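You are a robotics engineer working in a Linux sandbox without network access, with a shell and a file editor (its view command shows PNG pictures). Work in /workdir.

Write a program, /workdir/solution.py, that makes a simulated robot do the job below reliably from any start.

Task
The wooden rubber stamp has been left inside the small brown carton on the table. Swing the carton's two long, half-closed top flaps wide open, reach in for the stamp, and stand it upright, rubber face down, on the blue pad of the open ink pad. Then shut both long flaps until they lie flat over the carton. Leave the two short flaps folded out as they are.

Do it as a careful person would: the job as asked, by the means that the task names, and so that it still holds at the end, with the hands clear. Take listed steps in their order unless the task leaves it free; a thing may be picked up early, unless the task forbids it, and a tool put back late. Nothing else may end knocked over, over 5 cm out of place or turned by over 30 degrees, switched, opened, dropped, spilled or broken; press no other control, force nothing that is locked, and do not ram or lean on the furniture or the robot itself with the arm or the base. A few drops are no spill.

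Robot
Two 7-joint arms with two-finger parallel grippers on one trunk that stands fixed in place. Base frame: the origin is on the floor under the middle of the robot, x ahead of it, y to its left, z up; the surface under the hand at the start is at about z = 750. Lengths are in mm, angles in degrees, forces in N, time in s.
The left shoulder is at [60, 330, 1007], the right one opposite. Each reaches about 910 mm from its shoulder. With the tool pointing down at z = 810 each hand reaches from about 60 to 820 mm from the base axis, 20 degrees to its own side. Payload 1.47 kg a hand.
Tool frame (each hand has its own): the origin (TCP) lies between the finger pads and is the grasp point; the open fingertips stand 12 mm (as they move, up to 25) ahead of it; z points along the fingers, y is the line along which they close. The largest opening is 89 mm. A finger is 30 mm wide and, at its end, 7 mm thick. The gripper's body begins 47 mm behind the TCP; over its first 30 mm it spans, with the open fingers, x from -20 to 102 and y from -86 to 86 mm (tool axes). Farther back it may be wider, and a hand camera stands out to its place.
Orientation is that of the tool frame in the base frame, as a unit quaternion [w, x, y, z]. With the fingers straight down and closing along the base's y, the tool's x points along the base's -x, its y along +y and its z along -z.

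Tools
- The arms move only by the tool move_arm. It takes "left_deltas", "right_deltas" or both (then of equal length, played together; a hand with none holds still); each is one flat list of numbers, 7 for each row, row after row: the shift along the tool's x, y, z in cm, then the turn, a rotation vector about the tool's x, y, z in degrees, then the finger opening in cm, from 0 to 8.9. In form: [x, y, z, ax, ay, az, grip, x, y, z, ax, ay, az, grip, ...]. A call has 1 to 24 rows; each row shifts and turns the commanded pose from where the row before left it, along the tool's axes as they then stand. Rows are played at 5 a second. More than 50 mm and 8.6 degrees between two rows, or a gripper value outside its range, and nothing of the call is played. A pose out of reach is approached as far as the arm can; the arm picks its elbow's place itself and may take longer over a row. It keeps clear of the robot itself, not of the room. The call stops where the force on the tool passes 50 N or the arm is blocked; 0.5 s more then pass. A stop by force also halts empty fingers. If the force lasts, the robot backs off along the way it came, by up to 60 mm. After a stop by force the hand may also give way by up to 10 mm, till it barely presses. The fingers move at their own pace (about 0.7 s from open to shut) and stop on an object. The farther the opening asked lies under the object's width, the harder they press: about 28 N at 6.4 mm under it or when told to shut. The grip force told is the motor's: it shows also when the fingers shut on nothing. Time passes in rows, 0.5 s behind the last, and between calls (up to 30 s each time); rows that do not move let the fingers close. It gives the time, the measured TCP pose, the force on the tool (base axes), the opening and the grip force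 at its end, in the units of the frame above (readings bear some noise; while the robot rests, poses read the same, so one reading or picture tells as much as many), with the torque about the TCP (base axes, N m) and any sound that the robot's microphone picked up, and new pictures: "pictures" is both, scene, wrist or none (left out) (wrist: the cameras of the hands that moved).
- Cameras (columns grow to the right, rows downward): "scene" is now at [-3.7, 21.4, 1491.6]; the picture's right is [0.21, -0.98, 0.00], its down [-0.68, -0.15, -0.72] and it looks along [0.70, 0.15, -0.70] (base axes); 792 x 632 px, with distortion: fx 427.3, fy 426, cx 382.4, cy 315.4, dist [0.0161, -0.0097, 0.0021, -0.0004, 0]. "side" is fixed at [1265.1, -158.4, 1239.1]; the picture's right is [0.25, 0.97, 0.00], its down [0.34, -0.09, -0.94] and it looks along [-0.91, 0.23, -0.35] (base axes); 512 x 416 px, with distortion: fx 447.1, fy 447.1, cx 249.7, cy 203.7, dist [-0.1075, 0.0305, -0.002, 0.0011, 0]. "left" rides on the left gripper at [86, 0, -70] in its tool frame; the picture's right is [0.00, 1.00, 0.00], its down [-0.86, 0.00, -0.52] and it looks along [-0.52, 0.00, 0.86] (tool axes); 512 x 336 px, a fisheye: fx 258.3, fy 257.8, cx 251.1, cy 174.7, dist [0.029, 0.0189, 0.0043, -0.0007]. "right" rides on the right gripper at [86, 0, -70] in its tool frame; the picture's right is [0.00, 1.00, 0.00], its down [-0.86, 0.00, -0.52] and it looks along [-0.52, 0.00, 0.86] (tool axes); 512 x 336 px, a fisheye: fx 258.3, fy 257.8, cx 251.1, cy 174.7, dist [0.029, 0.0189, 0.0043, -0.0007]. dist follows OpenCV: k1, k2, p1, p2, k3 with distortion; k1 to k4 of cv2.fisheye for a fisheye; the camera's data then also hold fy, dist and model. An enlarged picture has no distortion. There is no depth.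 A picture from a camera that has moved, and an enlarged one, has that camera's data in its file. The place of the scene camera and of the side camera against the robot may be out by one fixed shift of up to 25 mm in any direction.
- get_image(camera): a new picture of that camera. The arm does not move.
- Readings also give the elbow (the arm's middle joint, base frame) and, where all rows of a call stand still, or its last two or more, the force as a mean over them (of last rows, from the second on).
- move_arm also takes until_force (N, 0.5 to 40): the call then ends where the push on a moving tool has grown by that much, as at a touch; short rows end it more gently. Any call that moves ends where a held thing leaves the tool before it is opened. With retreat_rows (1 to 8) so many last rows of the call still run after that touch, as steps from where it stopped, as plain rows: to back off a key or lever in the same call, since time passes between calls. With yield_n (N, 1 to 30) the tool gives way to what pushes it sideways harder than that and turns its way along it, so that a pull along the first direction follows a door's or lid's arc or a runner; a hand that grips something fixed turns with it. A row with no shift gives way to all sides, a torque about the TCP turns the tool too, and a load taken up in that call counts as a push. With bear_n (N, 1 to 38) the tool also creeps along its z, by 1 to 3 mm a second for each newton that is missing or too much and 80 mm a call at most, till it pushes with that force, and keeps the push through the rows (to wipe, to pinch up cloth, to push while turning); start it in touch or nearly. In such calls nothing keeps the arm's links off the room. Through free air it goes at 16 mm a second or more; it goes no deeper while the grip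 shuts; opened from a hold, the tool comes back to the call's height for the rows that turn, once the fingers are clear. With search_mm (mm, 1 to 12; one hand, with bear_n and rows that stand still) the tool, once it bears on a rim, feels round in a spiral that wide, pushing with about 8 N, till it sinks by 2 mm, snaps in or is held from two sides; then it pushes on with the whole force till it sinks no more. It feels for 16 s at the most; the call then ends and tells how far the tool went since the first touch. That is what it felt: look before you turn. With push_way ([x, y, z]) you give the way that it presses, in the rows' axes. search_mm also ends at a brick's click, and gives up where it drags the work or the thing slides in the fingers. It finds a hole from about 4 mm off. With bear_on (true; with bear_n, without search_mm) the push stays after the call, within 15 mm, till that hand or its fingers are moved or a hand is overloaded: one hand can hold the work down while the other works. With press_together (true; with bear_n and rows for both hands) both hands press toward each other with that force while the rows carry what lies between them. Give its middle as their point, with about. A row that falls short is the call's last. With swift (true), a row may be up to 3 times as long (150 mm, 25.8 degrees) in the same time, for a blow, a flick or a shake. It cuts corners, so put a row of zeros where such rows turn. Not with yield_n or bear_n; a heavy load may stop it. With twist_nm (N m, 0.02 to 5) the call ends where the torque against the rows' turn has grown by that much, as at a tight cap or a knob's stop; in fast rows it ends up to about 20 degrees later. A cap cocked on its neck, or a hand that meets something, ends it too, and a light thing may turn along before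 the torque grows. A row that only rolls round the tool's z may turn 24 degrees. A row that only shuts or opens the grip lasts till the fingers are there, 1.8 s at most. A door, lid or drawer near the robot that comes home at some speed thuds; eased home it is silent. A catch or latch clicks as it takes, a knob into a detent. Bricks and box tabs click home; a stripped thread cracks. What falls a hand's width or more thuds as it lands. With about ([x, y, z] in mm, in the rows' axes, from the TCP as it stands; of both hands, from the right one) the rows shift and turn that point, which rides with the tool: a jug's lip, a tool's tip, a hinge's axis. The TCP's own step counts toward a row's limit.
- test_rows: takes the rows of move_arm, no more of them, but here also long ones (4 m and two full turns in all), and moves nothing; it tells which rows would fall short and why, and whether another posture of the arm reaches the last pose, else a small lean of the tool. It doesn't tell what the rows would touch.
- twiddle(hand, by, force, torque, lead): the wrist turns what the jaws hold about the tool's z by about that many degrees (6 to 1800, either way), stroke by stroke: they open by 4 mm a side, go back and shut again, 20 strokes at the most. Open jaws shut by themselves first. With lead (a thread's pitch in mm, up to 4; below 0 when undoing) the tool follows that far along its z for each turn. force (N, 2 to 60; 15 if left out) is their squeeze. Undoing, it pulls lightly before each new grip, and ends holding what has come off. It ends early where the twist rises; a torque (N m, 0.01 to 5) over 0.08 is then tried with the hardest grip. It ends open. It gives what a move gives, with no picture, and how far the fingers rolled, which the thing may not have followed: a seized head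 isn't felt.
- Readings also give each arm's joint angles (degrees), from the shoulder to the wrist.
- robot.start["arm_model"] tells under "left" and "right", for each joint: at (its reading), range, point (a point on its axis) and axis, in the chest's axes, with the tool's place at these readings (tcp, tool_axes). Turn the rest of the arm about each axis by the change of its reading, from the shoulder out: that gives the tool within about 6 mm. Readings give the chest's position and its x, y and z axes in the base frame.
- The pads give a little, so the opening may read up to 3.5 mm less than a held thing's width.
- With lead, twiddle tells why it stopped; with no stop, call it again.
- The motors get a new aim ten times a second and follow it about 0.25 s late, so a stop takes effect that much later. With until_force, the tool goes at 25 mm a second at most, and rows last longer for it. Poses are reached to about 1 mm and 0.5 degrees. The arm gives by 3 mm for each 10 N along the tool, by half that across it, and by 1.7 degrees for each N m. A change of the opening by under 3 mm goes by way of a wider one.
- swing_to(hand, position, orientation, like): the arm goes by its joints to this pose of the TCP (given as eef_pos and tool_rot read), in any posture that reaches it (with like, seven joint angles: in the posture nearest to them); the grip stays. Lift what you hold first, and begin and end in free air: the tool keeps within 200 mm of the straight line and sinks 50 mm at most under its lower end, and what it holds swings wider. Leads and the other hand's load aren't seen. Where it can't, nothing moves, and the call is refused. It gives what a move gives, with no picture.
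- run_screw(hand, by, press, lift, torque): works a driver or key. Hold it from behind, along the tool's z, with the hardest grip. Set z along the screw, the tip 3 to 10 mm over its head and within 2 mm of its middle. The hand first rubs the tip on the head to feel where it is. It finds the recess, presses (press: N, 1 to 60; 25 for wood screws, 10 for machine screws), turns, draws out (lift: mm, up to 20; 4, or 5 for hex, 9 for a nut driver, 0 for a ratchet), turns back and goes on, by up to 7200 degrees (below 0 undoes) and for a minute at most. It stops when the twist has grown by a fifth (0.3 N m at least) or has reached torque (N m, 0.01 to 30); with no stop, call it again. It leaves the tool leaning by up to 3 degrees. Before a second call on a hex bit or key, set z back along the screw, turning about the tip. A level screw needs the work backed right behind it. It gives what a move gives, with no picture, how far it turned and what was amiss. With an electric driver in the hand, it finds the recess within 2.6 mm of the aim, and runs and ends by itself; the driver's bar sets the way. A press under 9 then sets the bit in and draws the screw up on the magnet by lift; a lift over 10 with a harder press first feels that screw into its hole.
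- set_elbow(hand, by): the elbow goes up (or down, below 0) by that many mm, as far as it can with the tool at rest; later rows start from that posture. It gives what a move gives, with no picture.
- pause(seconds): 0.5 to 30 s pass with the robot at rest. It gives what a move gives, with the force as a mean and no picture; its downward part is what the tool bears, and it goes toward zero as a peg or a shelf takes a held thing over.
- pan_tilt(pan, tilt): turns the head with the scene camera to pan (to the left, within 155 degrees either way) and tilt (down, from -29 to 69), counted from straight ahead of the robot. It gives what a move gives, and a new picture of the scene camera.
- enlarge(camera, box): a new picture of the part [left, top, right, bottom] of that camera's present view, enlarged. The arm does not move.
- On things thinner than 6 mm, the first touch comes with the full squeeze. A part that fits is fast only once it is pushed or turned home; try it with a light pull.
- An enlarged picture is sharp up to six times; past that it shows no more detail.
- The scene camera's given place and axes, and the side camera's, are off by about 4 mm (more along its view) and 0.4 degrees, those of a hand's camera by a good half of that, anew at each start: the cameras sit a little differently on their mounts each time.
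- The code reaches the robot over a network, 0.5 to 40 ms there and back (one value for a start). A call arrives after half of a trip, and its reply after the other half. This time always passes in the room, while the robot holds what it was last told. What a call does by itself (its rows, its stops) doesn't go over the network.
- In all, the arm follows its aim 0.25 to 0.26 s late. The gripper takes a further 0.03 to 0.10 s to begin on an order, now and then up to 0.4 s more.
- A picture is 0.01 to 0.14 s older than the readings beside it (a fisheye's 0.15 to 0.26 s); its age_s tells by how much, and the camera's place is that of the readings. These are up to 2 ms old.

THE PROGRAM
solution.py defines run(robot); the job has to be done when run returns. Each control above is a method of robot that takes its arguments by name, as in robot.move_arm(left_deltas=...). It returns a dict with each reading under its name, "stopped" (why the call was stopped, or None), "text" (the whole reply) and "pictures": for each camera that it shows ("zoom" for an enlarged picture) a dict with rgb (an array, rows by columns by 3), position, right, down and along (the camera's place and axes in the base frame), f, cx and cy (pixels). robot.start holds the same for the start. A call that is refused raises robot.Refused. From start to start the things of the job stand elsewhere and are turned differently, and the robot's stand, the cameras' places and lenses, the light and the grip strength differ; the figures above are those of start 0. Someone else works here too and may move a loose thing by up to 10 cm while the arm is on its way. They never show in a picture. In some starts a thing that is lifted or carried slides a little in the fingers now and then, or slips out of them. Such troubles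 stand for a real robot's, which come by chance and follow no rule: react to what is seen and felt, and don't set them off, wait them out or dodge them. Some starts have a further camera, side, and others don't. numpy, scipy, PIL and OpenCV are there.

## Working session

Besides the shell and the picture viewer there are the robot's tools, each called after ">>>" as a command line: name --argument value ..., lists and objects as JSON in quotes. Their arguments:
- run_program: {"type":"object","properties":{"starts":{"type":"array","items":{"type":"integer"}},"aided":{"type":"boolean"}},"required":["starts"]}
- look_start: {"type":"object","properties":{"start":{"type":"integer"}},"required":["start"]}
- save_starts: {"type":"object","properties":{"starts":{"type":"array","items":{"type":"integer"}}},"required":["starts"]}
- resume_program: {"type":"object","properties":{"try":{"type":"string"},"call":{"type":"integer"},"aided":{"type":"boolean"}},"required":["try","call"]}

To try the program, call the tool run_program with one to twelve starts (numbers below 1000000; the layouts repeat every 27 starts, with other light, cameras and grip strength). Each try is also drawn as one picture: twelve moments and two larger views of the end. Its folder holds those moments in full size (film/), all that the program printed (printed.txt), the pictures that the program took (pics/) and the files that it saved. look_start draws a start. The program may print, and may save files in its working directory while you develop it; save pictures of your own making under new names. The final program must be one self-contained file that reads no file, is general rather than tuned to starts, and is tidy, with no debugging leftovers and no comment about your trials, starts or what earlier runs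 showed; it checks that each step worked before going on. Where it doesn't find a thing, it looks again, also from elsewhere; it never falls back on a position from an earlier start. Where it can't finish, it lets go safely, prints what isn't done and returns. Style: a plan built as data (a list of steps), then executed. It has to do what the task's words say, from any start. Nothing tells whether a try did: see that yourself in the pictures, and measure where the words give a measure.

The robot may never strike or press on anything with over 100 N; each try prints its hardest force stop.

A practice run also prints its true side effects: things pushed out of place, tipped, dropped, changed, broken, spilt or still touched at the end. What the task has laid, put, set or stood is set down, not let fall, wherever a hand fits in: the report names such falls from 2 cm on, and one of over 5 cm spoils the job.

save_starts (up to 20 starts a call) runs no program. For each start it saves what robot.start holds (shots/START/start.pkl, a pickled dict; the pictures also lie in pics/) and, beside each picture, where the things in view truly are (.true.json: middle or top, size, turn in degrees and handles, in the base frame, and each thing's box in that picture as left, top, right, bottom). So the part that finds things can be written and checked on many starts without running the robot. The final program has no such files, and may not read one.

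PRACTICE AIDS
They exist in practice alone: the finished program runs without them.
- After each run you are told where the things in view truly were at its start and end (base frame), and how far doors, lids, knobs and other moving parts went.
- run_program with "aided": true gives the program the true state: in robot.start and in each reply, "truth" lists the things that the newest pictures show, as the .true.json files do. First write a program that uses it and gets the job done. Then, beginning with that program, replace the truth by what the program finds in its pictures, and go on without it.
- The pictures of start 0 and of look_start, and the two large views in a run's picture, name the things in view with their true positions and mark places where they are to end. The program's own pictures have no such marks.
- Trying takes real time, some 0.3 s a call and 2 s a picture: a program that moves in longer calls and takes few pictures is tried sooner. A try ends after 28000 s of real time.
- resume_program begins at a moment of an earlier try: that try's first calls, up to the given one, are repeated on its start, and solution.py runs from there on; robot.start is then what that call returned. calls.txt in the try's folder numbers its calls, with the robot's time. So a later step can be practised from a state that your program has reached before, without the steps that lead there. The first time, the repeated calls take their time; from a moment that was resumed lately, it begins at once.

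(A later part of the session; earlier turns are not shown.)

View /workdir/dev/t.png

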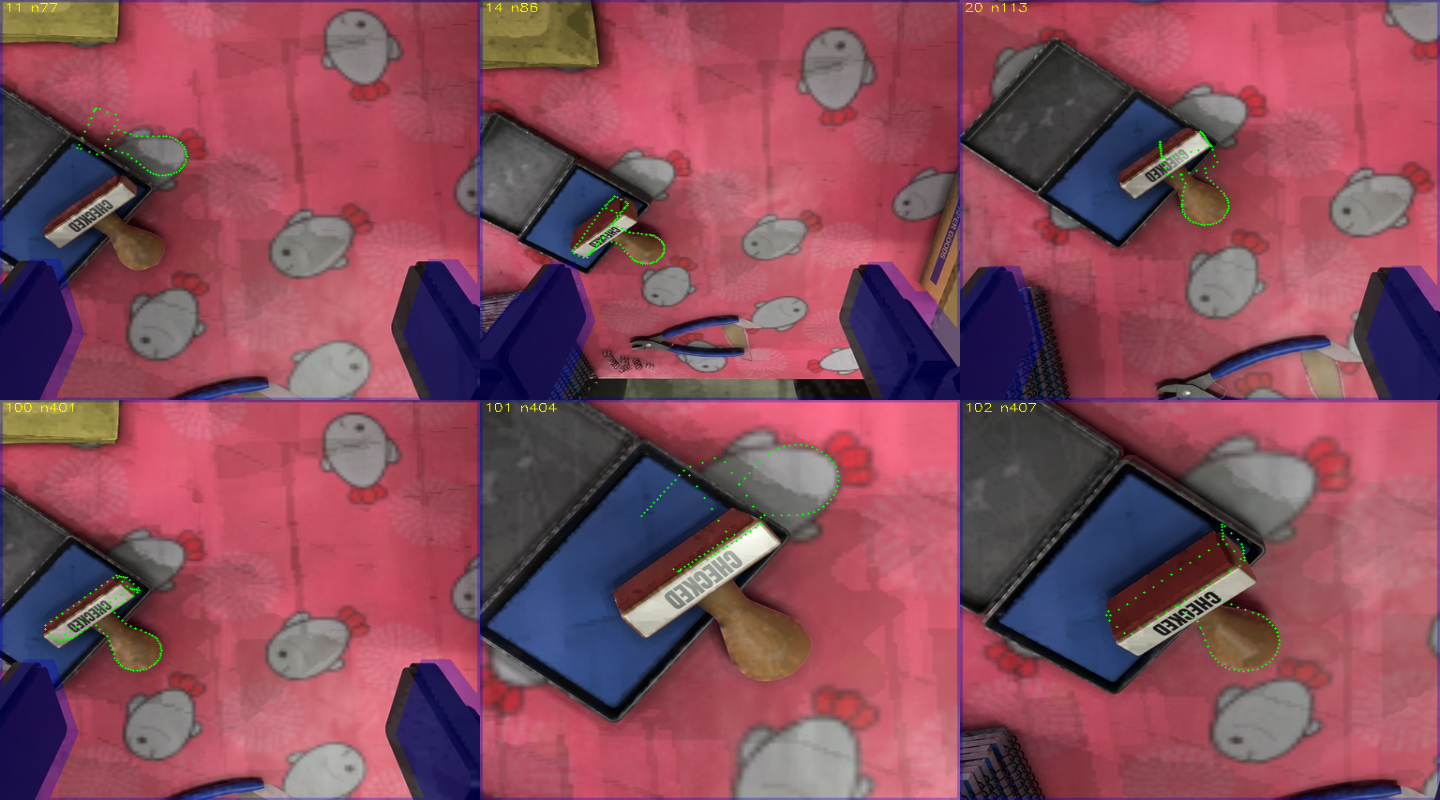

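```bash
cd /workdir && ls dev dev/src && wc -l dev/src/* && cat dev/src/1_shapes.py
```

```text
dev:
aid.py
build.py
cand0.pkl
cand1.pkl
col.py
digest.py
e1.py
e10.py
e11.py
e2.py
e3.py
e4.py
e5.py
e6.py
e7.py
e8.py
e9.py
ed.py
explib.py
geo.py
inject.py
kin.py
lg.sh
lib.py
lib_old.py
m0.png
m1.png
m2.png
maps.pkl
mkset.py
mock.py
mont.py
rep.py
replay.py
set.pkl
src
src_025
src_029
summ.py
t.png
t2.png
t_c.py
t_cand.py
t_carve.py
t_dbg.py
t_dim.py
t_disc.py
t_drag.py
t_ev.py
t_ev2.py
t_feas.py
t_feas2.py
t_find.py
t_fit.py
t_flap.py
t_h2.py
t_held.py
t_lie.py
t_lie2.py
t_map.py
t_map2.py
t_maps.py
t_mem.py
t_neg.py
t_one.py
t_pad.py
t_padmove.py
t_plan.py
t_prof.py
t_prof2.py
t_push.py
t_q.py
t_rad.py
t_routes.py
t_routes2.py
t_scan.py
t_scan2.py
t_show.py
t_stack.py
t_start.py
t_track.py
t_var.py
tile.py

dev/src:
1_shapes.py
2_vision.py
3_planning.py
4_robot.py
5_steps.py
  283 dev/src/1_shapes.py
  539 dev/src/2_vision.py
  317 dev/src/3_planning.py
  179 dev/src/4_robot.py
  492 dev/src/5_steps.py
 1810 total
"""Open the carton, stand its rubber stamp on the ink pad, and shut the carton again.

Lengths are in mm and angles in degrees. A pose is a 4 x 4 matrix in the base frame. A box is
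the 4 x 4 matrix that maps the cube [-1, 1]^3 onto it. The plan is the list PLAN at the end.
"""
from contextlib import contextmanager, suppress
from dataclasses import dataclass, replace
from functools import cached_property, partial
from itertools import chain, dropwhile, product
from operator import itemgetter
from typing import Callable

import cv2
import numpy as np
from scipy import ndimage
from scipy.spatial.transform import Rotation


class Snag(Exception):
    """An attempt went wrong in a way that a fresh look and another attempt may mend."""


# ---------------------------------------------------------------------------------------------
# Geometry

def grid(*ranges):
    """All combinations of one value from each range, one to a row."""
    return np.array(list(product(*ranges)), float)


UP = np.array([0.0, 0.0, 1.0])
CORNERS = grid((-1, 1), (-1, 1), (-1, 1))
NO_BOXES = np.zeros((0, 4, 4))


def spin(axis, angle):
    """The poses that are turned by the given angles about a coordinate axis."""
    angle = np.radians(np.asarray(angle, float))
    i, j = {"x": (1, 2), "y": (2, 0), "z": (0, 1)}[axis]
    poses = np.tile(np.eye(4), angle.shape + (1, 1))
    poses[..., i, i] = poses[..., j, j] = np.cos(angle)
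    poses[..., j, i] = np.sin(angle)
    poses[..., i, j] = -np.sin(angle)
    return poses


def shift(x, y, z):
    """The poses that are shifted by the given lengths."""
    offset = np.stack(np.broadcast_arrays(x, y, z), -1)
    poses = np.tile(np.eye(4), offset.shape[:-1] + (1, 1))
    poses[..., :3, 3] = offset
    return poses


def place_of(poses):
    return poses[..., :3, 3]


def moved(poses, offset):
    """The poses shifted along the base axes."""
    return shift(*np.moveaxis(np.asarray(offset, float), -1, 0)) @ poses


def carry(poses, points):
    """The points (n, 3), given in each of the poses' own axes, in the base frame."""
    return points @ np.swapaxes(poses[..., :3, :3], -1, -2) + poses[..., None, :3, 3]


def within(frame, points, half):
    """Which points lie over the rectangle with these half sizes in the frame's x and y."""
    return (np.abs(carry(np.linalg.inv(frame), points)[..., :2]) < half).all(-1)


def unit(vectors):
    return vectors / np.maximum(np.linalg.norm(vectors, axis=-1, keepdims=True), 1e-9)


def heading_of(vectors):
    return np.degrees(np.arctan2(vectors[..., 1], vectors[..., 0]))


def wrap(angle, period=360.0):
    return (angle + period / 2) % period - period / 2


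def difference(a, b):
    """The shift (base axes) and the turn (a's axes) that lead from pose a to pose b."""
    turn = Rotation.from_matrix(a[:3, :3].T @ b[:3, :3]).as_rotvec(degrees=True)
    return place_of(b) - place_of(a), turn


def differ(a, b, length, angle):
    """Whether two poses lie farther apart than that length or that angle."""
    offset, turn = difference(a, b)
    return np.linalg.norm(offset) > length or np.linalg.norm(turn) > angle


def subdivide(path, stride, twist):
    """The poses along a path, after its first, no more than stride and twist apart."""
    poses = []
    for a, b in zip(path, path[1:]):
        offset, turn = difference(a, b)
        count = max(1, int(np.ceil(max(np.linalg.norm(offset) / stride,
                                       np.linalg.norm(turn) / twist))))
        for share in np.arange(1, count + 1) / count:
            pose = moved(a, offset * share)
            pose[:3, :3] = a[:3, :3] @ Rotation.from_rotvec(turn * share, degrees=True).as_matrix()
            poses.append(pose)
    return np.array(poses)


def box(xs, ys, zs):
    """The box with these limits along the three axes."""
    limits = np.array([xs, ys, zs], float)
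    return shift(*limits.mean(1)) @ np.diag([*np.ptp(limits, axis=1) / 2, 1.0])


def bounds_of(boxes, sweeps=0.0):
    """The least and the greatest coordinates that boxes reach, moving by the sweeps."""
    half = np.abs(boxes[..., :3, :3]) @ np.ones(3) + np.abs(sweeps) / 2
    return place_of(boxes) + sweeps / 2 - half, place_of(boxes) + sweeps / 2 + half


def separation(a, b, sweeps=0.0):
    """How far the boxes a, moving by the sweeps, stay from the boxes b; below 0 on overlap."""
    a, b = np.broadcast_arrays(a, b)
    half_way = np.broadcast_to(sweeps / 2, place_of(a).shape)
    edges = np.concatenate([a[..., :3, :3], b[..., :3, :3], half_way[..., None]], -1)
    directions, (first, second) = unit(np.swapaxes(edges, -1, -2)), np.triu_indices(7, 1)
    normals = np.cross(directions[..., first, :], directions[..., second, :])
    normals = unit(np.where(np.linalg.norm(normals, axis=-1, keepdims=True) < 1e-3, UP, normals))
    between = np.abs(normals @ (place_of(a) + half_way - place_of(b))[..., None])[..., 0]
    return (between - np.abs(normals @ edges).sum(-1)).max(-1)


# ---------------------------------------------------------------------------------------------
# The shapes of the things and of the hand

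TABLE = 750.0
LEFT, RIGHT = 1, -1
HANDS = {LEFT: "left", RIGHT: "right"}

CARTON_LENGTH, CARTON_WIDTH, CARTON_HEIGHT, CARD = 250.0, 180.0, 130.0, 4.0
FLAP_DEPTH, SHORT_FLAP_DEPTH, FLAP_LIMIT = 88.0, 80.0, 170.0
CARTON_HALF = np.array([CARTON_LENGTH, CARTON_WIDTH]) / 2
RIM = TABLE + CARTON_HEIGHT
LONG_FLAP = box((-CARTON_LENGTH / 2, CARTON_LENGTH / 2), (-FLAP_DEPTH, 0), (0, CARD))
# Where the long flaps, and all four flaps, stand in the list of a carton's boxes.
FLAP_INDEX = {LEFT: -2, RIGHT: -1}
ALL_FLAPS = [-2, -1, 3, 6]

# The stamp's own axes: the origin in the middle of the rubber face, x along it, z up the handle.
STAMP_BLOCK = box((-30.5, 30.5), (-14.5, 14.5), (4, 17.5))
STAMP_FACE = box((-28.5, 28.5), (-12.5, 12.5), (0, 4))
KNOB_HEIGHT, KNOB_RADIUS, KNOB_TAPER = 56.0, 15.5, 0.39
NECK_HEIGHT, NECK_RADIUS = 34.0, 7.8
STAMP_BOXES = np.array([STAMP_BLOCK, STAMP_FACE, box((-14, 14), (-14, 14), (17, 71))])
POSTURES = {
    "upright": np.eye(4),
    "on its side": shift(0, 0, 15) @ spin("x", 89),
    "on its end": shift(0, 0, 35.8) @ spin("y", 112),
}

# The ink pad's own axes: the origin in the middle of the blue top, x along it.
PAD_HALF = np.array([50.0, 31.0])
PAD_TOP = TABLE + 14.0
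PAD_CASE = box((-55, 55), (-36, 36), (TABLE - PAD_TOP, 0))


def knob_of(stamp):
    return place_of(stamp @ shift(0, 0, KNOB_HEIGHT))


def middle_of(stamp):
    return place_of(stamp @ shift(0, 0, 30))


def hinge_frame(side):
    """A long flap's hinge in the carton's axes, with x along it and y pointing outward."""
    return spin("z", 90 - 90 * side) @ shift(0, CARTON_WIDTH / 2, CARTON_HEIGHT)


def carton_body():
    """The floor, the walls and the folded-out short flaps in the carton's axes."""
    u, v = CARTON_LENGTH / 2, CARTON_WIDTH / 2
    long_wall = box((-u, u), (v - CARD, v), (0, CARTON_HEIGHT))
    short_wall = box((u - CARD, u), (-v, v), (0, CARTON_HEIGHT - 5))
    short_flap = (shift(u, 0, CARTON_HEIGHT - 5) @ spin("y", FLAP_LIMIT)
                  @ box((-SHORT_FLAP_DEPTH, 0), (CARD - v, v - CARD), (0, CARD)))
    half = np.array([long_wall, short_wall, short_flap])
    return np.array([box((-u, u), (-v, v), (0, CARD)), *half, *spin("z", 180) @ half])


CARTON_BODY = carton_body()


def carton_frames(values):
    """The axes of body, left flap and right flap, for rows of x, y, yaw and the flaps' angles."""
    x, y, yaw, left, right = np.moveaxis(np.asarray(values, float), -1, 0)
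    frame = shift(x, y, TABLE) @ spin("z", yaw)
    return frame, *(frame @ hinge_frame(side) @ spin("x", -angle)
                    for side, angle in ((LEFT, left), (RIGHT, right)))


def carton_boxes(values):
    """The boxes of the body, followed by those of the left and the right flap."""
    frame, *flaps = carton_frames(values)
    body = frame[..., None, :, :] @ CARTON_BODY
    return np.concatenate([body, np.stack(flaps, -3) @ LONG_FLAP], -3)


@dataclass(frozen=True)
class Carton:
    """Where the carton stands, and how far its long flaps are open (0 is shut)."""
    x: float
    y: float
    yaw: float
    left: float
    right: float

    @property
    def values(self):
        return np.array([self.x, self.y, self.yaw, self.left, self.right])

    @property
    def frame(self):
        return shift(self.x, self.y, TABLE) @ spin("z", self.yaw)

    @property
    def boxes(self):
        return carton_boxes(self.values)

    @property
    def grounds(self):
        """The floor and the open flaps, as rectangles (frame, half sizes) that can bear a thing."""
        grounds = [(self.frame @ shift(0, 0, CARD), CARTON_HALF)]
        for slab in self.boxes[ALL_FLAPS]:
            half = np.linalg.norm(slab[:3, :3], axis=0)
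            underside = slab @ np.diag([*1 / half, 1]) @ spin("x", 180) @ shift(0, 0, half[2])
            if underside[2, 2] > 0.9:
                grounds.append((underside, half[:2] + KNOB_RADIUS))
        return grounds

    def angle(self, side):
        return getattr(self, HANDS[side])

    def with_angle(self, side, angle):
        return replace(self, **{HANDS[side]: angle})

    def flap_frame(self, side, angle):
        """Axes in which the flap lies along -y from its hinge, with z out of its outer face."""
        return self.frame @ hinge_frame(side) @ spin("x", -angle)


# The hand's largest opening, and how many of its boxes are the pads and the fingers.
WIDEST, FINGER_BOXES = 89.0, 4


def hand_boxes(opening):
    """The hand in the tool's axes: pads and fingers first, then linkage, body, camera, wrist."""
    def at_opening(values):
        return np.interp(opening, (0, 35, 55, WIDEST), values)

    inner, tip = opening / 2, at_opening((25, 25, 22.5, 12))
    knuckle_y, knuckle_z = at_opening((52, 68, 76, 87)), at_opening((-38, -47, -54, -68))
    halves = [box((-16, 16), (inner, inner + 7), (tip - 41, tip)),
              box((-11, 11), (inner + 6, inner + 14), (tip - 41, tip - 10)),
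              box((-14, 14), (inner, (inner + 16 + knuckle_y) / 2), (-60, tip - 42)),
              box((-8, 8), (inner, knuckle_y), (-95, (tip - 46 + knuckle_z) / 2))]
    return np.array([*(spin("z", turn) @ half for half in halves for turn in (0, 180)),
                     box((-23, 30), (-53, 53), (-85, -47)),
                     box((-39, 39), (-53, 53), (-160, -85)),
                     box((-57, -33), (-14, 14), (-121, -82)),
                     box((30, 85), (-7, 7), (-130, -88)),
                     box((72, 111), (-15, 15), (-101, -66)),
                     box((-48, 48), (-48, 48), (-295, -160))])


def tool_turn(heading, tilt):
    """The tool leaning from straight down toward a heading; above 0 the camera is on top."""
    return spin("z", heading) @ spin("y", -np.asarray(tilt, float)) @ spin("x", 180)
```

```bash
cd /workdir && cat dev/src/2_vision.py
```

```text
# ---------------------------------------------------------------------------------------------
# Vision: colours tell roughly where a thing is, and its edges tell exactly

# Each colour's hue, how far it may stray from that, and its least strength.
COLOURS = {"cloth": (5, 27, 0.22), "brown": (-60, 28, 0.22), "blue": (122, 38, 0.28)}
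WORK_AREA = ((250.0, 1000.0), (-700.0, 700.0))
# How like a stamp something must look to be worth a second look, and to need none.
LIKELY, CERTAIN = 0.23, 0.35


def edge_strokes(boxes, spacing):
    """Short strokes along the edges of boxes; each two rows are the ends of one stroke."""
    strokes = []
    for shape, axis in product(boxes, range(3)):
        count = int(2 * np.linalg.norm(shape[:3, axis]) / spacing)
        ends = [(2 * (k + end) / count - 1, a, b)
                for a, b, k, end in product((-1, 1), (-1, 1), range(count), (0.45, 0.55))]
        strokes.append(carry(shape, np.roll(np.reshape(ends, (-1, 3)), axis, 1)))
    return np.concatenate(strokes)


def in_sight(eye, points, boxes):
    """Which points (..., n, 3) are not hidden from the eye by the boxes (..., m, 4, 4)."""
    into = np.linalg.inv(boxes).astype(np.float32)
    rays = np.swapaxes(points - eye, -1, -2).astype(np.float32)
    pace = 1 / (into[..., :3, :3] @ rays[..., None, :, :] + 1e-7)
    middle = -(into @ np.float32([*eye, 1]))[..., :3, None] * pace
    enter, leave = (middle - np.abs(pace)).max(-2), (middle + np.abs(pace)).min(-2)
    inside = leave.clip(0, 1) - enter.clip(0, 1)
    return inside.max(-2, initial=0) * np.linalg.norm(rays, axis=-2) < 1.0


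def lattice(xs, ys, step):
    """The points of a grid in the plane z = 0, as an array of columns, rows and coordinates."""
    x, y = np.meshgrid(np.arange(xs[0], xs[1] + 1e-6, step), np.arange(ys[0], ys[1] + 1e-6, step),
                       indexing="ij")
    return np.stack([x, y, np.zeros_like(x)], -1)


def square_round(middle, reach):
    """The limits in x and in y of the square within reach of a point."""
    return np.add.outer(middle, (-reach, reach))


def climb(score, values, steps):
    """Tries all steps up and down from the values, and goes on while the score rises."""
    moves = grid(*[(0, -step, step) if step else (0,) for step in steps])
    for _ in range(8):
        best = score(values + moves).argmax()
        if best == 0:
            break
        values = values + moves[best]
    return values


def peaks(scores, count, spacing):
    """The indices of the highest local maxima of a map."""
    tops = np.argwhere((scores == ndimage.maximum_filter(scores, 2 * spacing + 1)) & (scores > 0))
    return [tuple(top) for top in tops[np.argsort(-scores[tuple(tops.T)])[:count]]]


class View:
    """A picture with its camera, and with the boxes that stand in the foreground."""

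    def __init__(self, picture, foreground):
        self.picture, self.foreground, self.edge_maps = picture, foreground, {}
        self.size = np.array(picture["rgb"].shape[1::-1])
        self.pose = shift(*picture["position"])
        self.pose[:3, :3] = np.column_stack([picture[axis] for axis in ("right", "down", "along")])
        self.eye = place_of(self.pose)

    def past(self, boxes):
        """The same view with more boxes in the foreground."""
        return View(self.picture, np.concatenate([self.foreground, boxes]))

    def project(self, points):
        """The pixels of points; far outside the picture for those that the lens can't show."""
        x, y, z = np.moveaxis((points - self.eye) @ self.pose[:3, :3], -1, 0)
        lens = self.picture
        aside = np.sqrt(x * x + y * y) + 1e-9
        if lens.get("model") == "fisheye":
            angle = np.arctan2(aside, z)
            bent = angle * np.polyval([*lens["dist"][::-1], 1], angle ** 2) / aside
            a, b, shown = x * bent, y * bent, angle < 1.4
        else:
            a, b, shown = x / z.clip(1e-3), y / z.clip(1e-3), aside < 1.8 * z
            if "dist" in lens:
                k1, k2, p1, p2, k3 = lens["dist"]
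                square = (a * a + b * b).clip(0, 4)
                bent = np.polyval([k3, k2, k1, 1], square) + 2 * (p1 * b + p2 * a)
                a, b = a * bent + p2 * square, b * bent + p1 * square
        pixels = np.stack([lens["f"] * a + lens["cx"],
                           lens.get("fy", lens["f"]) * b + lens["cy"]], -1)
        return np.where(shown[..., None], pixels, -1e4)

    def scale_at(self, point):
        """The pixels for each mm of a thing at that point."""
        return self.picture["f"] / np.linalg.norm(point - self.eye)

    @staticmethod
    def sample(image, pixels):
        """The image's values at the pixels, and zero outside it."""
        flat = pixels.reshape(-1, 2).astype(np.float32)
        block = np.resize(flat, (len(flat) // 1000 + 1, 1000, 2))
        values = cv2.remap(image, block, None, cv2.INTER_LINEAR)
        return values.reshape(-1, *image.shape[2:])[:len(flat)].reshape(
            pixels.shape[:-1] + image.shape[2:])

    @cached_property
    def unhidden(self):
        """A mask of the picture without its border and its foreground."""
        mask = np.zeros(self.size[::-1], np.float32)
        mask[3:-3, 3:-3] = 1
        skin = grid(*[np.linspace(-1, 1, 7)] * 3)
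        for part in self.foreground:
            pixels = self.project(carry(part, skin))
            pixels = pixels[pixels[:, 0] > -1e4]
            holds_eye = np.abs(carry(np.linalg.inv(part), self.eye[None])).max() < 1.2
            if len(pixels) > 2 and not holds_eye:
                cv2.fillConvexPoly(mask, cv2.convexHull(pixels.round().astype(np.int32)), 0)
        return mask

    def shades(self, blur, floor):
        """The brightness, redness and blueness of each pixel, as logarithms."""
        smooth = cv2.GaussianBlur(self.picture["rgb"].astype(np.float32), (0, 0), blur)
        red, green, blue = np.moveaxis(np.log(smooth + floor), -1, 0)
        return np.stack([(red + green + blue) / 3, red - green, blue - green], -1)

    @cached_property
    def masks(self):
        """For each colour a mask of the pixels that have it."""
        shades = self.shades(1.0, 4)
        hue, strength = heading_of(shades[..., 1:]), np.linalg.norm(shades[..., 1:], axis=-1)
        masks = {name: (np.abs(wrap(hue - middle)) < stray) & (strength > least)
                 for name, (middle, stray, least) in COLOURS.items()}
        masks["dark"] = shades[..., 0] < np.median(shades[..., 0][self.unhidden > 0]) - 0.55
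        masks["lit cloth"] = ndimage.grey_opening(masks["cloth"] & ~masks["dark"], 3)
        return {name: self.unhidden * mask for name, mask in masks.items()}

    def shows(self, colour, points):
        """For each point, 1 where the picture has that colour there and else 0."""
        return self.sample(self.masks[colour], self.project(points))

    def edges(self, blur):
        """For each pixel the squared slopes of the shades, in units of the picture's grain."""
        blur = round(2 ** (round(2 * np.log2(max(blur, 0.8))) / 2), 2)
        if blur not in self.edge_maps:
            weighted = self.shades(blur, 12) * np.float32([1, 0.8, 0.8])
            down, right = np.gradient(weighted, axis=(0, 1))
            tensor = np.stack([right * right, right * down, down * down], -1).sum(-2)
            grain = np.median((tensor[..., 0] + tensor[..., 2])[self.unhidden > 0])
            self.edge_maps[blur] = np.dstack([tensor / (6 * grain + 1e-9), self.unhidden])
        return self.edge_maps[blur]

    def support(self, strokes, blur):
        """For each stroke how well an edge runs along it (0 to 1), and whether it can be seen."""
        pixels = self.project(strokes)
        first, second = pixels[..., ::2, :], pixels[..., 1::2, :]
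        u, v = np.moveaxis(unit(second - first), -1, 0)
        edges = self.edges(blur * self.scale_at(strokes.reshape(-1, 3).mean(0)))
        xx, xy, yy, seen = np.moveaxis(self.sample(edges, (first + second) / 2), -1, 0)
        along = (xx * u * u + 2 * xy * u * v + yy * v * v).clip(0)
        strength = (np.sqrt((xx + yy - along).clip(0)) - 1.5 * np.sqrt(along)).clip(0)
        return strength / (strength + 1), seen


class Model:
    """A thing whose outline can be laid over pictures for any values of its free quantities."""

    def boxes(self, values):
        """The boxes with which the thing hides parts of itself."""
        raise NotImplementedError

    def strokes(self, values, eye):
        """The strokes along the thing's outline, as seen from the eye."""
        raise NotImplementedError

    def visible(self, view, values, screens):
        """Which strokes neither the thing itself nor the screens hide."""
        points = self.strokes(values, view.eye)[..., ::2, :]
        boxes = self.boxes(values)
        screens = np.broadcast_to(screens, boxes.shape[:-3] + screens.shape)
        return in_sight(view.eye, points, np.concatenate([boxes, screens], -3))

    def evidence(self, views, values, blur, screens=NO_BOXES, visible=None):
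        """The summed support of all strokes that can be seen, and their number."""
        total = count = 0.0
        for k, view in enumerate(views):
            support, seen = view.support(self.strokes(values, view.eye), blur)
            seen = seen * (visible[k] if visible else self.visible(view, values, screens))
            total, count = total + (support * seen).sum(-1), count + seen.sum(-1)
        return total, count

    def quality(self, views, values, blur, screens=NO_BOXES):
        """The mean support of the strokes that can be seen."""
        total, count = self.evidence(views, values, blur, screens)
        return total / (count + 5)

    def refine(self, views, values, steps, blurs, screens=NO_BOXES, leeway=np.inf):
        """Fits the values to ever finer edges; the steps are those for a blur of 1 mm.

        A value that strays from zero by its leeway costs as much as one stroke can earn.
        """
        for blur in blurs:
            visible = [self.visible(view, values, screens) for view in views]

            def score(trials):
                total, count = self.evidence(views, trials, blur, visible=visible)
                return total - 0.15 * count - ((trials / leeway) ** 2).sum(-1)

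            for share in (1.0, 0.4):
                values = climb(score, values, np.array(steps) * blur * share)
        return values


class CartonModel(Model):
    """The values are those of a Carton."""
    BODY, FLAP = edge_strokes(CARTON_BODY, 16), edge_strokes([LONG_FLAP], 12)

    def boxes(self, values):
        return carton_boxes(values)

    def strokes(self, values, eye):
        frame, *flaps = carton_frames(values)
        return np.concatenate([carry(frame, self.BODY), *(carry(f, self.FLAP) for f in flaps)], -2)


def scan_flap(views, carton, flap):
    """The angle at which a flap's rim lies on edges, and neither cloth nor hollow shows in it."""
    angles = np.arange(0, FLAP_LIMIT + 1)
    frames = carton.flap_frame(flap, angles)
    strokes = CartonModel.FLAP.reshape(-1, 2, 3)
    rim = strokes[(strokes[:, 0, 1] < -8) & (np.abs(strokes[:, 0, 2]) < 1)].reshape(-1, 3)
    face = carry(frames, lattice((-100, 100), (-78, -18), 20).reshape(-1, 3) + CARD * UP)
    screens = np.delete(carton.boxes, FLAP_INDEX[flap], 0)
    scores = np.zeros(len(angles))
    for view in views:
        support, seen = view.support(carry(frames, np.array([[rim], [rim + CARD * UP]])), 1.1)
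        seen = seen[0] * in_sight(view.eye, carry(frames, rim[::2] + CARD / 2 * UP), screens)
        outside = ((view.eye - place_of(frames)) * frames[:, :3, 2]).sum(-1, keepdims=True) > 0
        amiss = view.shows("cloth", face) + outside * view.shows("dark", face)
        scores += (((support.max(0) - 0.35) * seen).sum(-1)
                   - (amiss * in_sight(view.eye, face, screens)).sum(-1) / 2)
    return float(angles[scores.argmax()])


def spot_carton(views, carton, reach):
    """Roughly where, within reach of its last place, a carton with such flaps is."""
    def cardness(points):
        card, cloth = (sum(view.shows(colour, points) for view in views)
                       for colour in ("brown", "cloth"))
        return (card - cloth) / np.maximum(card + cloth, 1)

    step, levels = 10.0, TABLE + np.array([10.0, 65.0, 125.0])
    ground = lattice(*square_round((carton.x, carton.y), reach + 250), step)
    maps = [cardness(ground + level * UP).astype(np.float32) for level in levels]
    patch = lattice((-250, 250), (-250, 250), step)
    outward = -np.cos(np.radians([carton.left, carton.right]))
    left, right = CARTON_WIDTH / 2 + FLAP_DEPTH * outward.clip(0)
    found = []
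    for yaw in np.arange(-45, 46, 7.5) + carton.yaw:
        u, v, _ = np.moveaxis(carry(spin("z", -yaw), patch), -1, 0)
        along, across = np.abs(u) < CARTON_LENGTH / 2, np.abs(v) < CARTON_WIDTH / 2
        top = (across & (np.abs(u) < CARTON_LENGTH / 2 + SHORT_FLAP_DEPTH)
               | along & (-right < v) & (v < left))
        scores = 0
        for shape, level in zip((along & across, along & across, top), maps):
            rim = ndimage.binary_dilation(shape, iterations=4) & ~shape
            template = (shape / shape.sum() - 0.5 * rim / rim.sum()).astype(np.float32)
            scores = scores + cv2.matchTemplate(level, template, cv2.TM_CCORR) / len(levels)
        cell = np.unravel_index(scores.argmax(), scores.shape)
        x, y = np.array(cell) * step - reach + (carton.x, carton.y)
        found.append((scores.max(), replace(carton, x=x, y=y, yaw=yaw)))
    score, carton = max(found, key=itemgetter(0))
    return carton if score > 0.5 else None


def fit_carton(views, carton, flaps):
    """The carton's exact place and the angles of the given flaps, or None if it isn't seen."""
    model, steps = CartonModel(), (1, 1, 0.4, 0, 0)

    def with_flaps(values):
        fitted = Carton(*values)
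        for flap in flaps:
            fitted = fitted.with_angle(flap, scan_flap(views, fitted, flap))
        return fitted

    spotted = spot_carton(views, carton, 130)
    if spotted is None:
        return None
    leads = np.array([model.refine(views, lead.values, steps, (8, 4, 2))
                      for lead in (carton, spotted)])
    carton = with_flaps(leads[model.quality(views, leads, 2).argmax()])
    carton = with_flaps(model.refine(views, carton.values, steps, (2, 1.2)))
    return carton if model.quality(views, carton.values, 1.5) > 0.2 else None


class PadModel(Model):
    """The values are a shift and a turn on the table, from a pose."""
    STROKES = np.concatenate([edge_strokes([box(*np.outer(PAD_HALF, (-1, 1)), (0, 0))], 6),
                              edge_strokes([PAD_CASE], 8)])
    AREA = lattice((-68, 68), (-50, 50), 4).reshape(-1, 3)
    BEYOND = (np.abs(AREA[:, :2]) - PAD_HALF).max(1)

    def __init__(self, pad):
        self.pad = pad

    def pose(self, values):
        x, y, yaw = np.moveaxis(values, -1, 0)
        return self.pad @ shift(x, y, 0) @ spin("z", yaw)

    def boxes(self, values):
        return self.pose(values)[..., None, :, :] @ PAD_CASE

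    def strokes(self, values, eye):
        return carry(self.pose(values), self.STROKES)

    def likeness(self, view, values):
        """How much a place looks like a blue rectangle of the pad's size with a dark rim."""
        pixels = view.project(carry(self.pose(values), self.AREA))
        seen, blue, dark = (view.sample(mask, pixels)
                            for mask in (view.unhidden, view.masks["blue"], view.masks["dark"]))

        def share(mask, zone):
            return mask[..., zone].sum(-1) / (seen[..., zone].sum(-1) + 0.1 * zone.sum())

        return (share(blue, self.BEYOND < -2) - 2 * share(blue, self.BEYOND > 6)
                + 0.3 * share(dark * (1 - blue), np.abs(self.BEYOND - 3) < 2.5))


def spot_blobs(view, colour, area, level, size):
    """The middles of the most distinct patches of a colour and a size, at a level over an area."""
    step = 4.0
    ground = lattice(*area, step) + level * UP
    mask = view.shows(colour, ground).astype(np.float32)
    blobs = (ndimage.gaussian_filter(mask, 0.25 * size / step, mode="constant")
             - ndimage.gaussian_filter(mask, 0.7 * size / step, mode="constant"))
    return [ground[cell] for cell in peaks(blobs, 5, 8) if blobs[cell] > 0.1]


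def spot_pad(views, area):
    """Roughly the pose of the ink pad in the area, or None if nothing there looks like it."""
    found = []
    for view in views:
        for middle in spot_blobs(view, "blue", area, PAD_TOP, 72):
            model = PadModel(shift(*middle))
            score = partial(model.likeness, view)
            trials = grid([0], [0], range(0, 180, 30))
            for values in trials[np.argsort(-score(trials))[:2]]:
                for steps in ((8, 8, 12), (3, 3, 4)):
                    values = climb(score, values, steps)
                found.append((score(values), model.pose(values)))
    likeness, pad = max(found, key=itemgetter(0), default=(0, None))
    return pad if likeness > 0.6 else None


def fit_pad(view, pad):
    """The exact pose of the ink pad where it is thought to be, or None if it isn't seen there."""
    def score(trials):
        return model.likeness(view, trials) - ((trials / leeway) ** 2).sum(-1) / 50

    model, leeway = PadModel(pad), np.array([6.0, 6.0, 8.0])
    values = climb(score, np.zeros(3), (2, 2, 3))
    values = model.refine([view], values, (1, 1, 1.5), (1.5, 0.8), leeway=leeway)
    return model.pose(values) if model.likeness(view, values) > 0.65 else None


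def handle_radius(height):
    """The radius of the largest ball in the stamp's handle at this height."""
    return np.maximum(KNOB_RADIUS - KNOB_TAPER * (KNOB_HEIGHT - height), NECK_RADIUS)


def handle_outline(stamps, eye):
    """Strokes along the outline that the handle shows: round the knob, then down both flanks."""
    knobs, axis = knob_of(stamps)[..., None, :], stamps[..., None, :3, 2]
    ray = unit(knobs - eye)
    aside = np.cross(ray, axis) + 1e-6
    shoulder = np.arccos((-KNOB_TAPER / np.linalg.norm(aside, axis=-1)).clip(-1))
    round_knob = (np.arange(-15, 15).repeat(2) + np.tile((0.4, 0.6), 30)) / 15
    flank = np.tile(np.add.outer((53, 49, 45, 41, 37, 30, 26, 22), (0.5, -0.5)).ravel(), 2)
    heights = np.append(np.full(60, KNOB_HEIGHT), flank)
    angles = (np.append(round_knob, np.repeat((1, -1), 16))
              * np.where(heights > NECK_HEIGHT, shoulder, np.pi / 2))[..., None]
    spokes = np.cross(unit(aside), ray) * np.cos(angles) + unit(aside) * np.sin(angles)
    centres = knobs + axis * (heights - KNOB_HEIGHT)[:, None]
    return centres + spokes * handle_radius(heights)[:, None]


class StampModel(Model):
    """The values are a shift of the knob and turns about it, in the given axes, from a pose."""
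    STROKES = edge_strokes([STAMP_BLOCK], 4.5)
    BALLS = np.array([KNOB_HEIGHT, 46, 37, 29, 22])

    def __init__(self, stamp, axes=np.eye(4)):
        self.axes = moved(axes, knob_of(stamp) - place_of(axes))
        self.local = np.linalg.inv(self.axes) @ stamp

    def pose(self, values):
        x, y, z, roll, pitch, yaw = np.moveaxis(values, -1, 0)
        return (self.axes @ shift(x, y, z) @ spin("x", roll) @ spin("y", pitch) @ spin("z", yaw)
                @ self.local)

    def boxes(self, values):
        return self.pose(values)[..., None, :, :] @ STAMP_BOXES[:2]

    def strokes(self, values, eye):
        pose = self.pose(values)
        return np.concatenate([carry(pose, self.STROKES), handle_outline(pose, eye)], -2)

    def visible(self, view, values, screens):
        points = self.strokes(values, view.eye)[..., ::2, :]
        centres = carry(self.pose(values), np.outer(self.BALLS, UP))
        balls = centres[..., None, :, :] - points[..., None, :]
        back = unit(view.eye - points)[..., None, :]
        miss = balls - back * (balls * back).sum(-1, keepdims=True).clip(0)
        past_handle = (np.linalg.norm(miss, axis=-1) > handle_radius(self.BALLS) - 0.8).all(-1)
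        return super().visible(view, values, screens) & past_handle

    def likeness(self, view, values, blur, screens):
        """How distinct the outlines of block and handle both are from what lies beside them."""
        strokes = self.strokes(values, view.eye)
        across = unit(np.cross(strokes[1::2] - strokes[::2], strokes[::2] - view.eye)).repeat(2, 0)
        support, seen = view.support(strokes + np.multiply.outer((0, -4, -3, 3, 4), across), blur)
        seen = seen[0] * self.visible(view, values, screens)
        distinct = support[0] - 0.7 * support[1:].mean(0)
        parts = np.split(np.array([distinct * seen, seen]), [len(self.STROKES) // 2], 1)
        return np.sqrt(np.prod([max(part.sum(), 0) / (shown.sum() + 15) for part, shown in parts]))

    def settle(self, view, trials, blurs, screens):
        """The likeness and the pose after the best of the trials was fitted on its ground."""
        values = trials[self.quality([view], trials, 1.25 * blurs[0], screens).argmax()]
        values = self.refine([view], values, (1, 1, 0, 0, 0, 2), blurs, screens)
        return self.likeness(view, values, 0.75 * blurs[-1], screens), self.pose(values)


def roundness(view, knobs):
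    """How well a knob's round outline shows at each place, but for the gap of its neck."""
    angles = np.radians(np.arange(0, 360, 10).repeat(2) + np.tile((-1, 1), 36))
    ray = unit(knobs - view.eye)[..., None, :]
    first = unit(np.cross(ray, (0.3, 0.9, 0.3)))
    spokes = first * np.cos(angles)[:, None] + np.cross(ray, first) * np.sin(angles)[:, None]
    support, seen = view.support(knobs[..., None, :] + KNOB_RADIUS * spokes, 1.1)
    return ndimage.uniform_filter1d(support * seen, 24, mode="wrap").max(-1)


def find_stamp(view, near, reach, grounds, screens):
    """The likeness and the pose of what looks most like a resting stamp within reach of a point.

    The grounds are the rectangles (frame, half sizes) on which it may rest.
    """
    turns, found = grid(*[[0]] * 5, range(0, 360, 8)), []
    for (frame, half), posture in product(grounds, POSTURES.values()):
        middle = carry(np.linalg.inv(frame), near[None])[0, :2]
        area = np.clip(square_round(middle, reach).T, -half, half).T
        places = carry(frame, lattice(*area, 2.5) + knob_of(posture)[2] * UP)
        possible = in_sight(view.eye, places, screens) & (np.ptp(area, axis=1) > 0).all()
        possible &= view.sample(view.unhidden - view.masks["cloth"], view.project(places)) > 0.5
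        for cover, size in grounds:
            if 0 < cover[2, 3] - frame[2, 3] < 30:
                possible &= ~within(cover, places, size)
        if not possible.any():
            continue
        scores = np.zeros(possible.shape)
        scores[possible] = roundness(view, places[possible])
        for cell in peaks(scores, 5, 3):
            stamp = frame @ posture
            model = StampModel(moved(stamp, places[cell] - knob_of(stamp)), frame)
            found.append((*model.settle(view, turns, (1.2,), screens), frame))
    found.sort(key=itemgetter(0), reverse=True)
    fits = [StampModel(stamp, frame).settle(view, turns[:1], (0.9, 0.6), screens)
            for _, stamp, frame in found[:6]]
    return max(fits, key=itemgetter(0), default=(0, None))


def track_stamp(view, stamp, screens):
    """The exact pose of a stamp that rests at about this pose, maybe a little aslant, or None."""
    shifts = range(-8, 9, 2)
    for tilts in ([0], (-5, 0, 5)):
        trials = grid(shifts, shifts, [0], tilts, tilts, (-6, 0, 6))
        likeness, pose = StampModel(stamp).settle(view, trials, (0.9, 0.6), screens)
        if likeness > LIKELY:
            return pose
    return None


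def fit_held_stamp(views, stamp, tool, screens):
    """The stamp's pose between the fingers, where it may have slid and turned, or None."""
    model = StampModel(stamp, tool)
    values = model.refine(views, np.zeros(6), (1, 0.5, 1, 1.5, 1.5, 1.5), (2.5, 1.4, 0.7),
                          screens, leeway=np.array([4, 5, 4, 3, 5, 4]))
    centred = values * (1, 0, 1, 1, 1, 1)
    return model.pose(centred) if model.quality(views, values, 0.7, screens) > 0.25 else None


class HeightMap:
    """How high the other things on the table are at most; all is high until it has been seen."""
    STEP = 10.0
    LEVELS = TABLE + np.arange(0, 230, 10)
    GROUND = lattice(*WORK_AREA, STEP)

    def __init__(self):
        self.tops = np.full(self.GROUND.shape[:2], self.LEVELS[-1])
        self.bare = np.zeros(self.tops.shape, bool)

    def carve(self, views, carton, pad):
        """Counts as free all space through which the cloth shows in one of the views."""
        space = self.GROUND[:, :, None] + self.LEVELS[:, None] * UP
        free = np.max([view.shows("lit cloth", space) for view in views], 0) > 0.5
        free[..., -1] = True
        tops = self.LEVELS[free.argmax(-1)]
        self.bare = free[..., 0]
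        table = np.zeros(tops.shape, np.uint8)
        cells = np.argwhere(ndimage.binary_opening(self.bare, iterations=2))[:, ::-1]
        cv2.fillConvexPoly(table, cv2.convexHull(cells.astype(np.int32)), 1)
        modelled = (within(carton.frame, self.GROUND, CARTON_HALF + (120, 50))
                    | within(pad, self.GROUND, PAD_HALF + (30, 100)) & (tops < TABLE + 120))
        tall = (table > 0) & ~modelled & (tops > TABLE + 45)
        self.tops = ndimage.grey_dilation(ndimage.grey_opening(np.where(tall, tops, TABLE), 3), 5)

    def at(self, points):
        """The heights under the points."""
        rows, columns = (np.rint((points[..., axis].clip(low, high) - low) / self.STEP).astype(int)
                         for axis, (low, high) in enumerate(WORK_AREA))
        return self.tops[rows, columns]

    def free_spots(self, carton, pad):
        """Bare places with room all round: by the pad, in front, and on the carton's far side."""
        def distance_from(cells):
            return ndimage.distance_transform_edt(~cells) * self.STEP

        tall = (self.tops > TABLE) | within(carton.frame, self.GROUND, CARTON_HALF + FLAP_DEPTH)
        taken = ~self.bare | within(pad, self.GROUND, PAD_HALF + (20, 90))
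        free = (distance_from(taken) >= 45) & (distance_from(tall) >= 50)
        free &= within(shift(580, 0, 0), self.GROUND, (200, 520))
        places, cramped = self.GROUND[free][:, :2], (140 - distance_from(tall)[free]).clip(0)
        aims = [(580, pad[1, 3]), (400, 0), (520, 2 * carton.y - pad[1, 3])] if free.any() else []
        return [places[(cramped + np.linalg.norm(places - aim, axis=-1) / 2).argmin()]
                for aim in aims]
```

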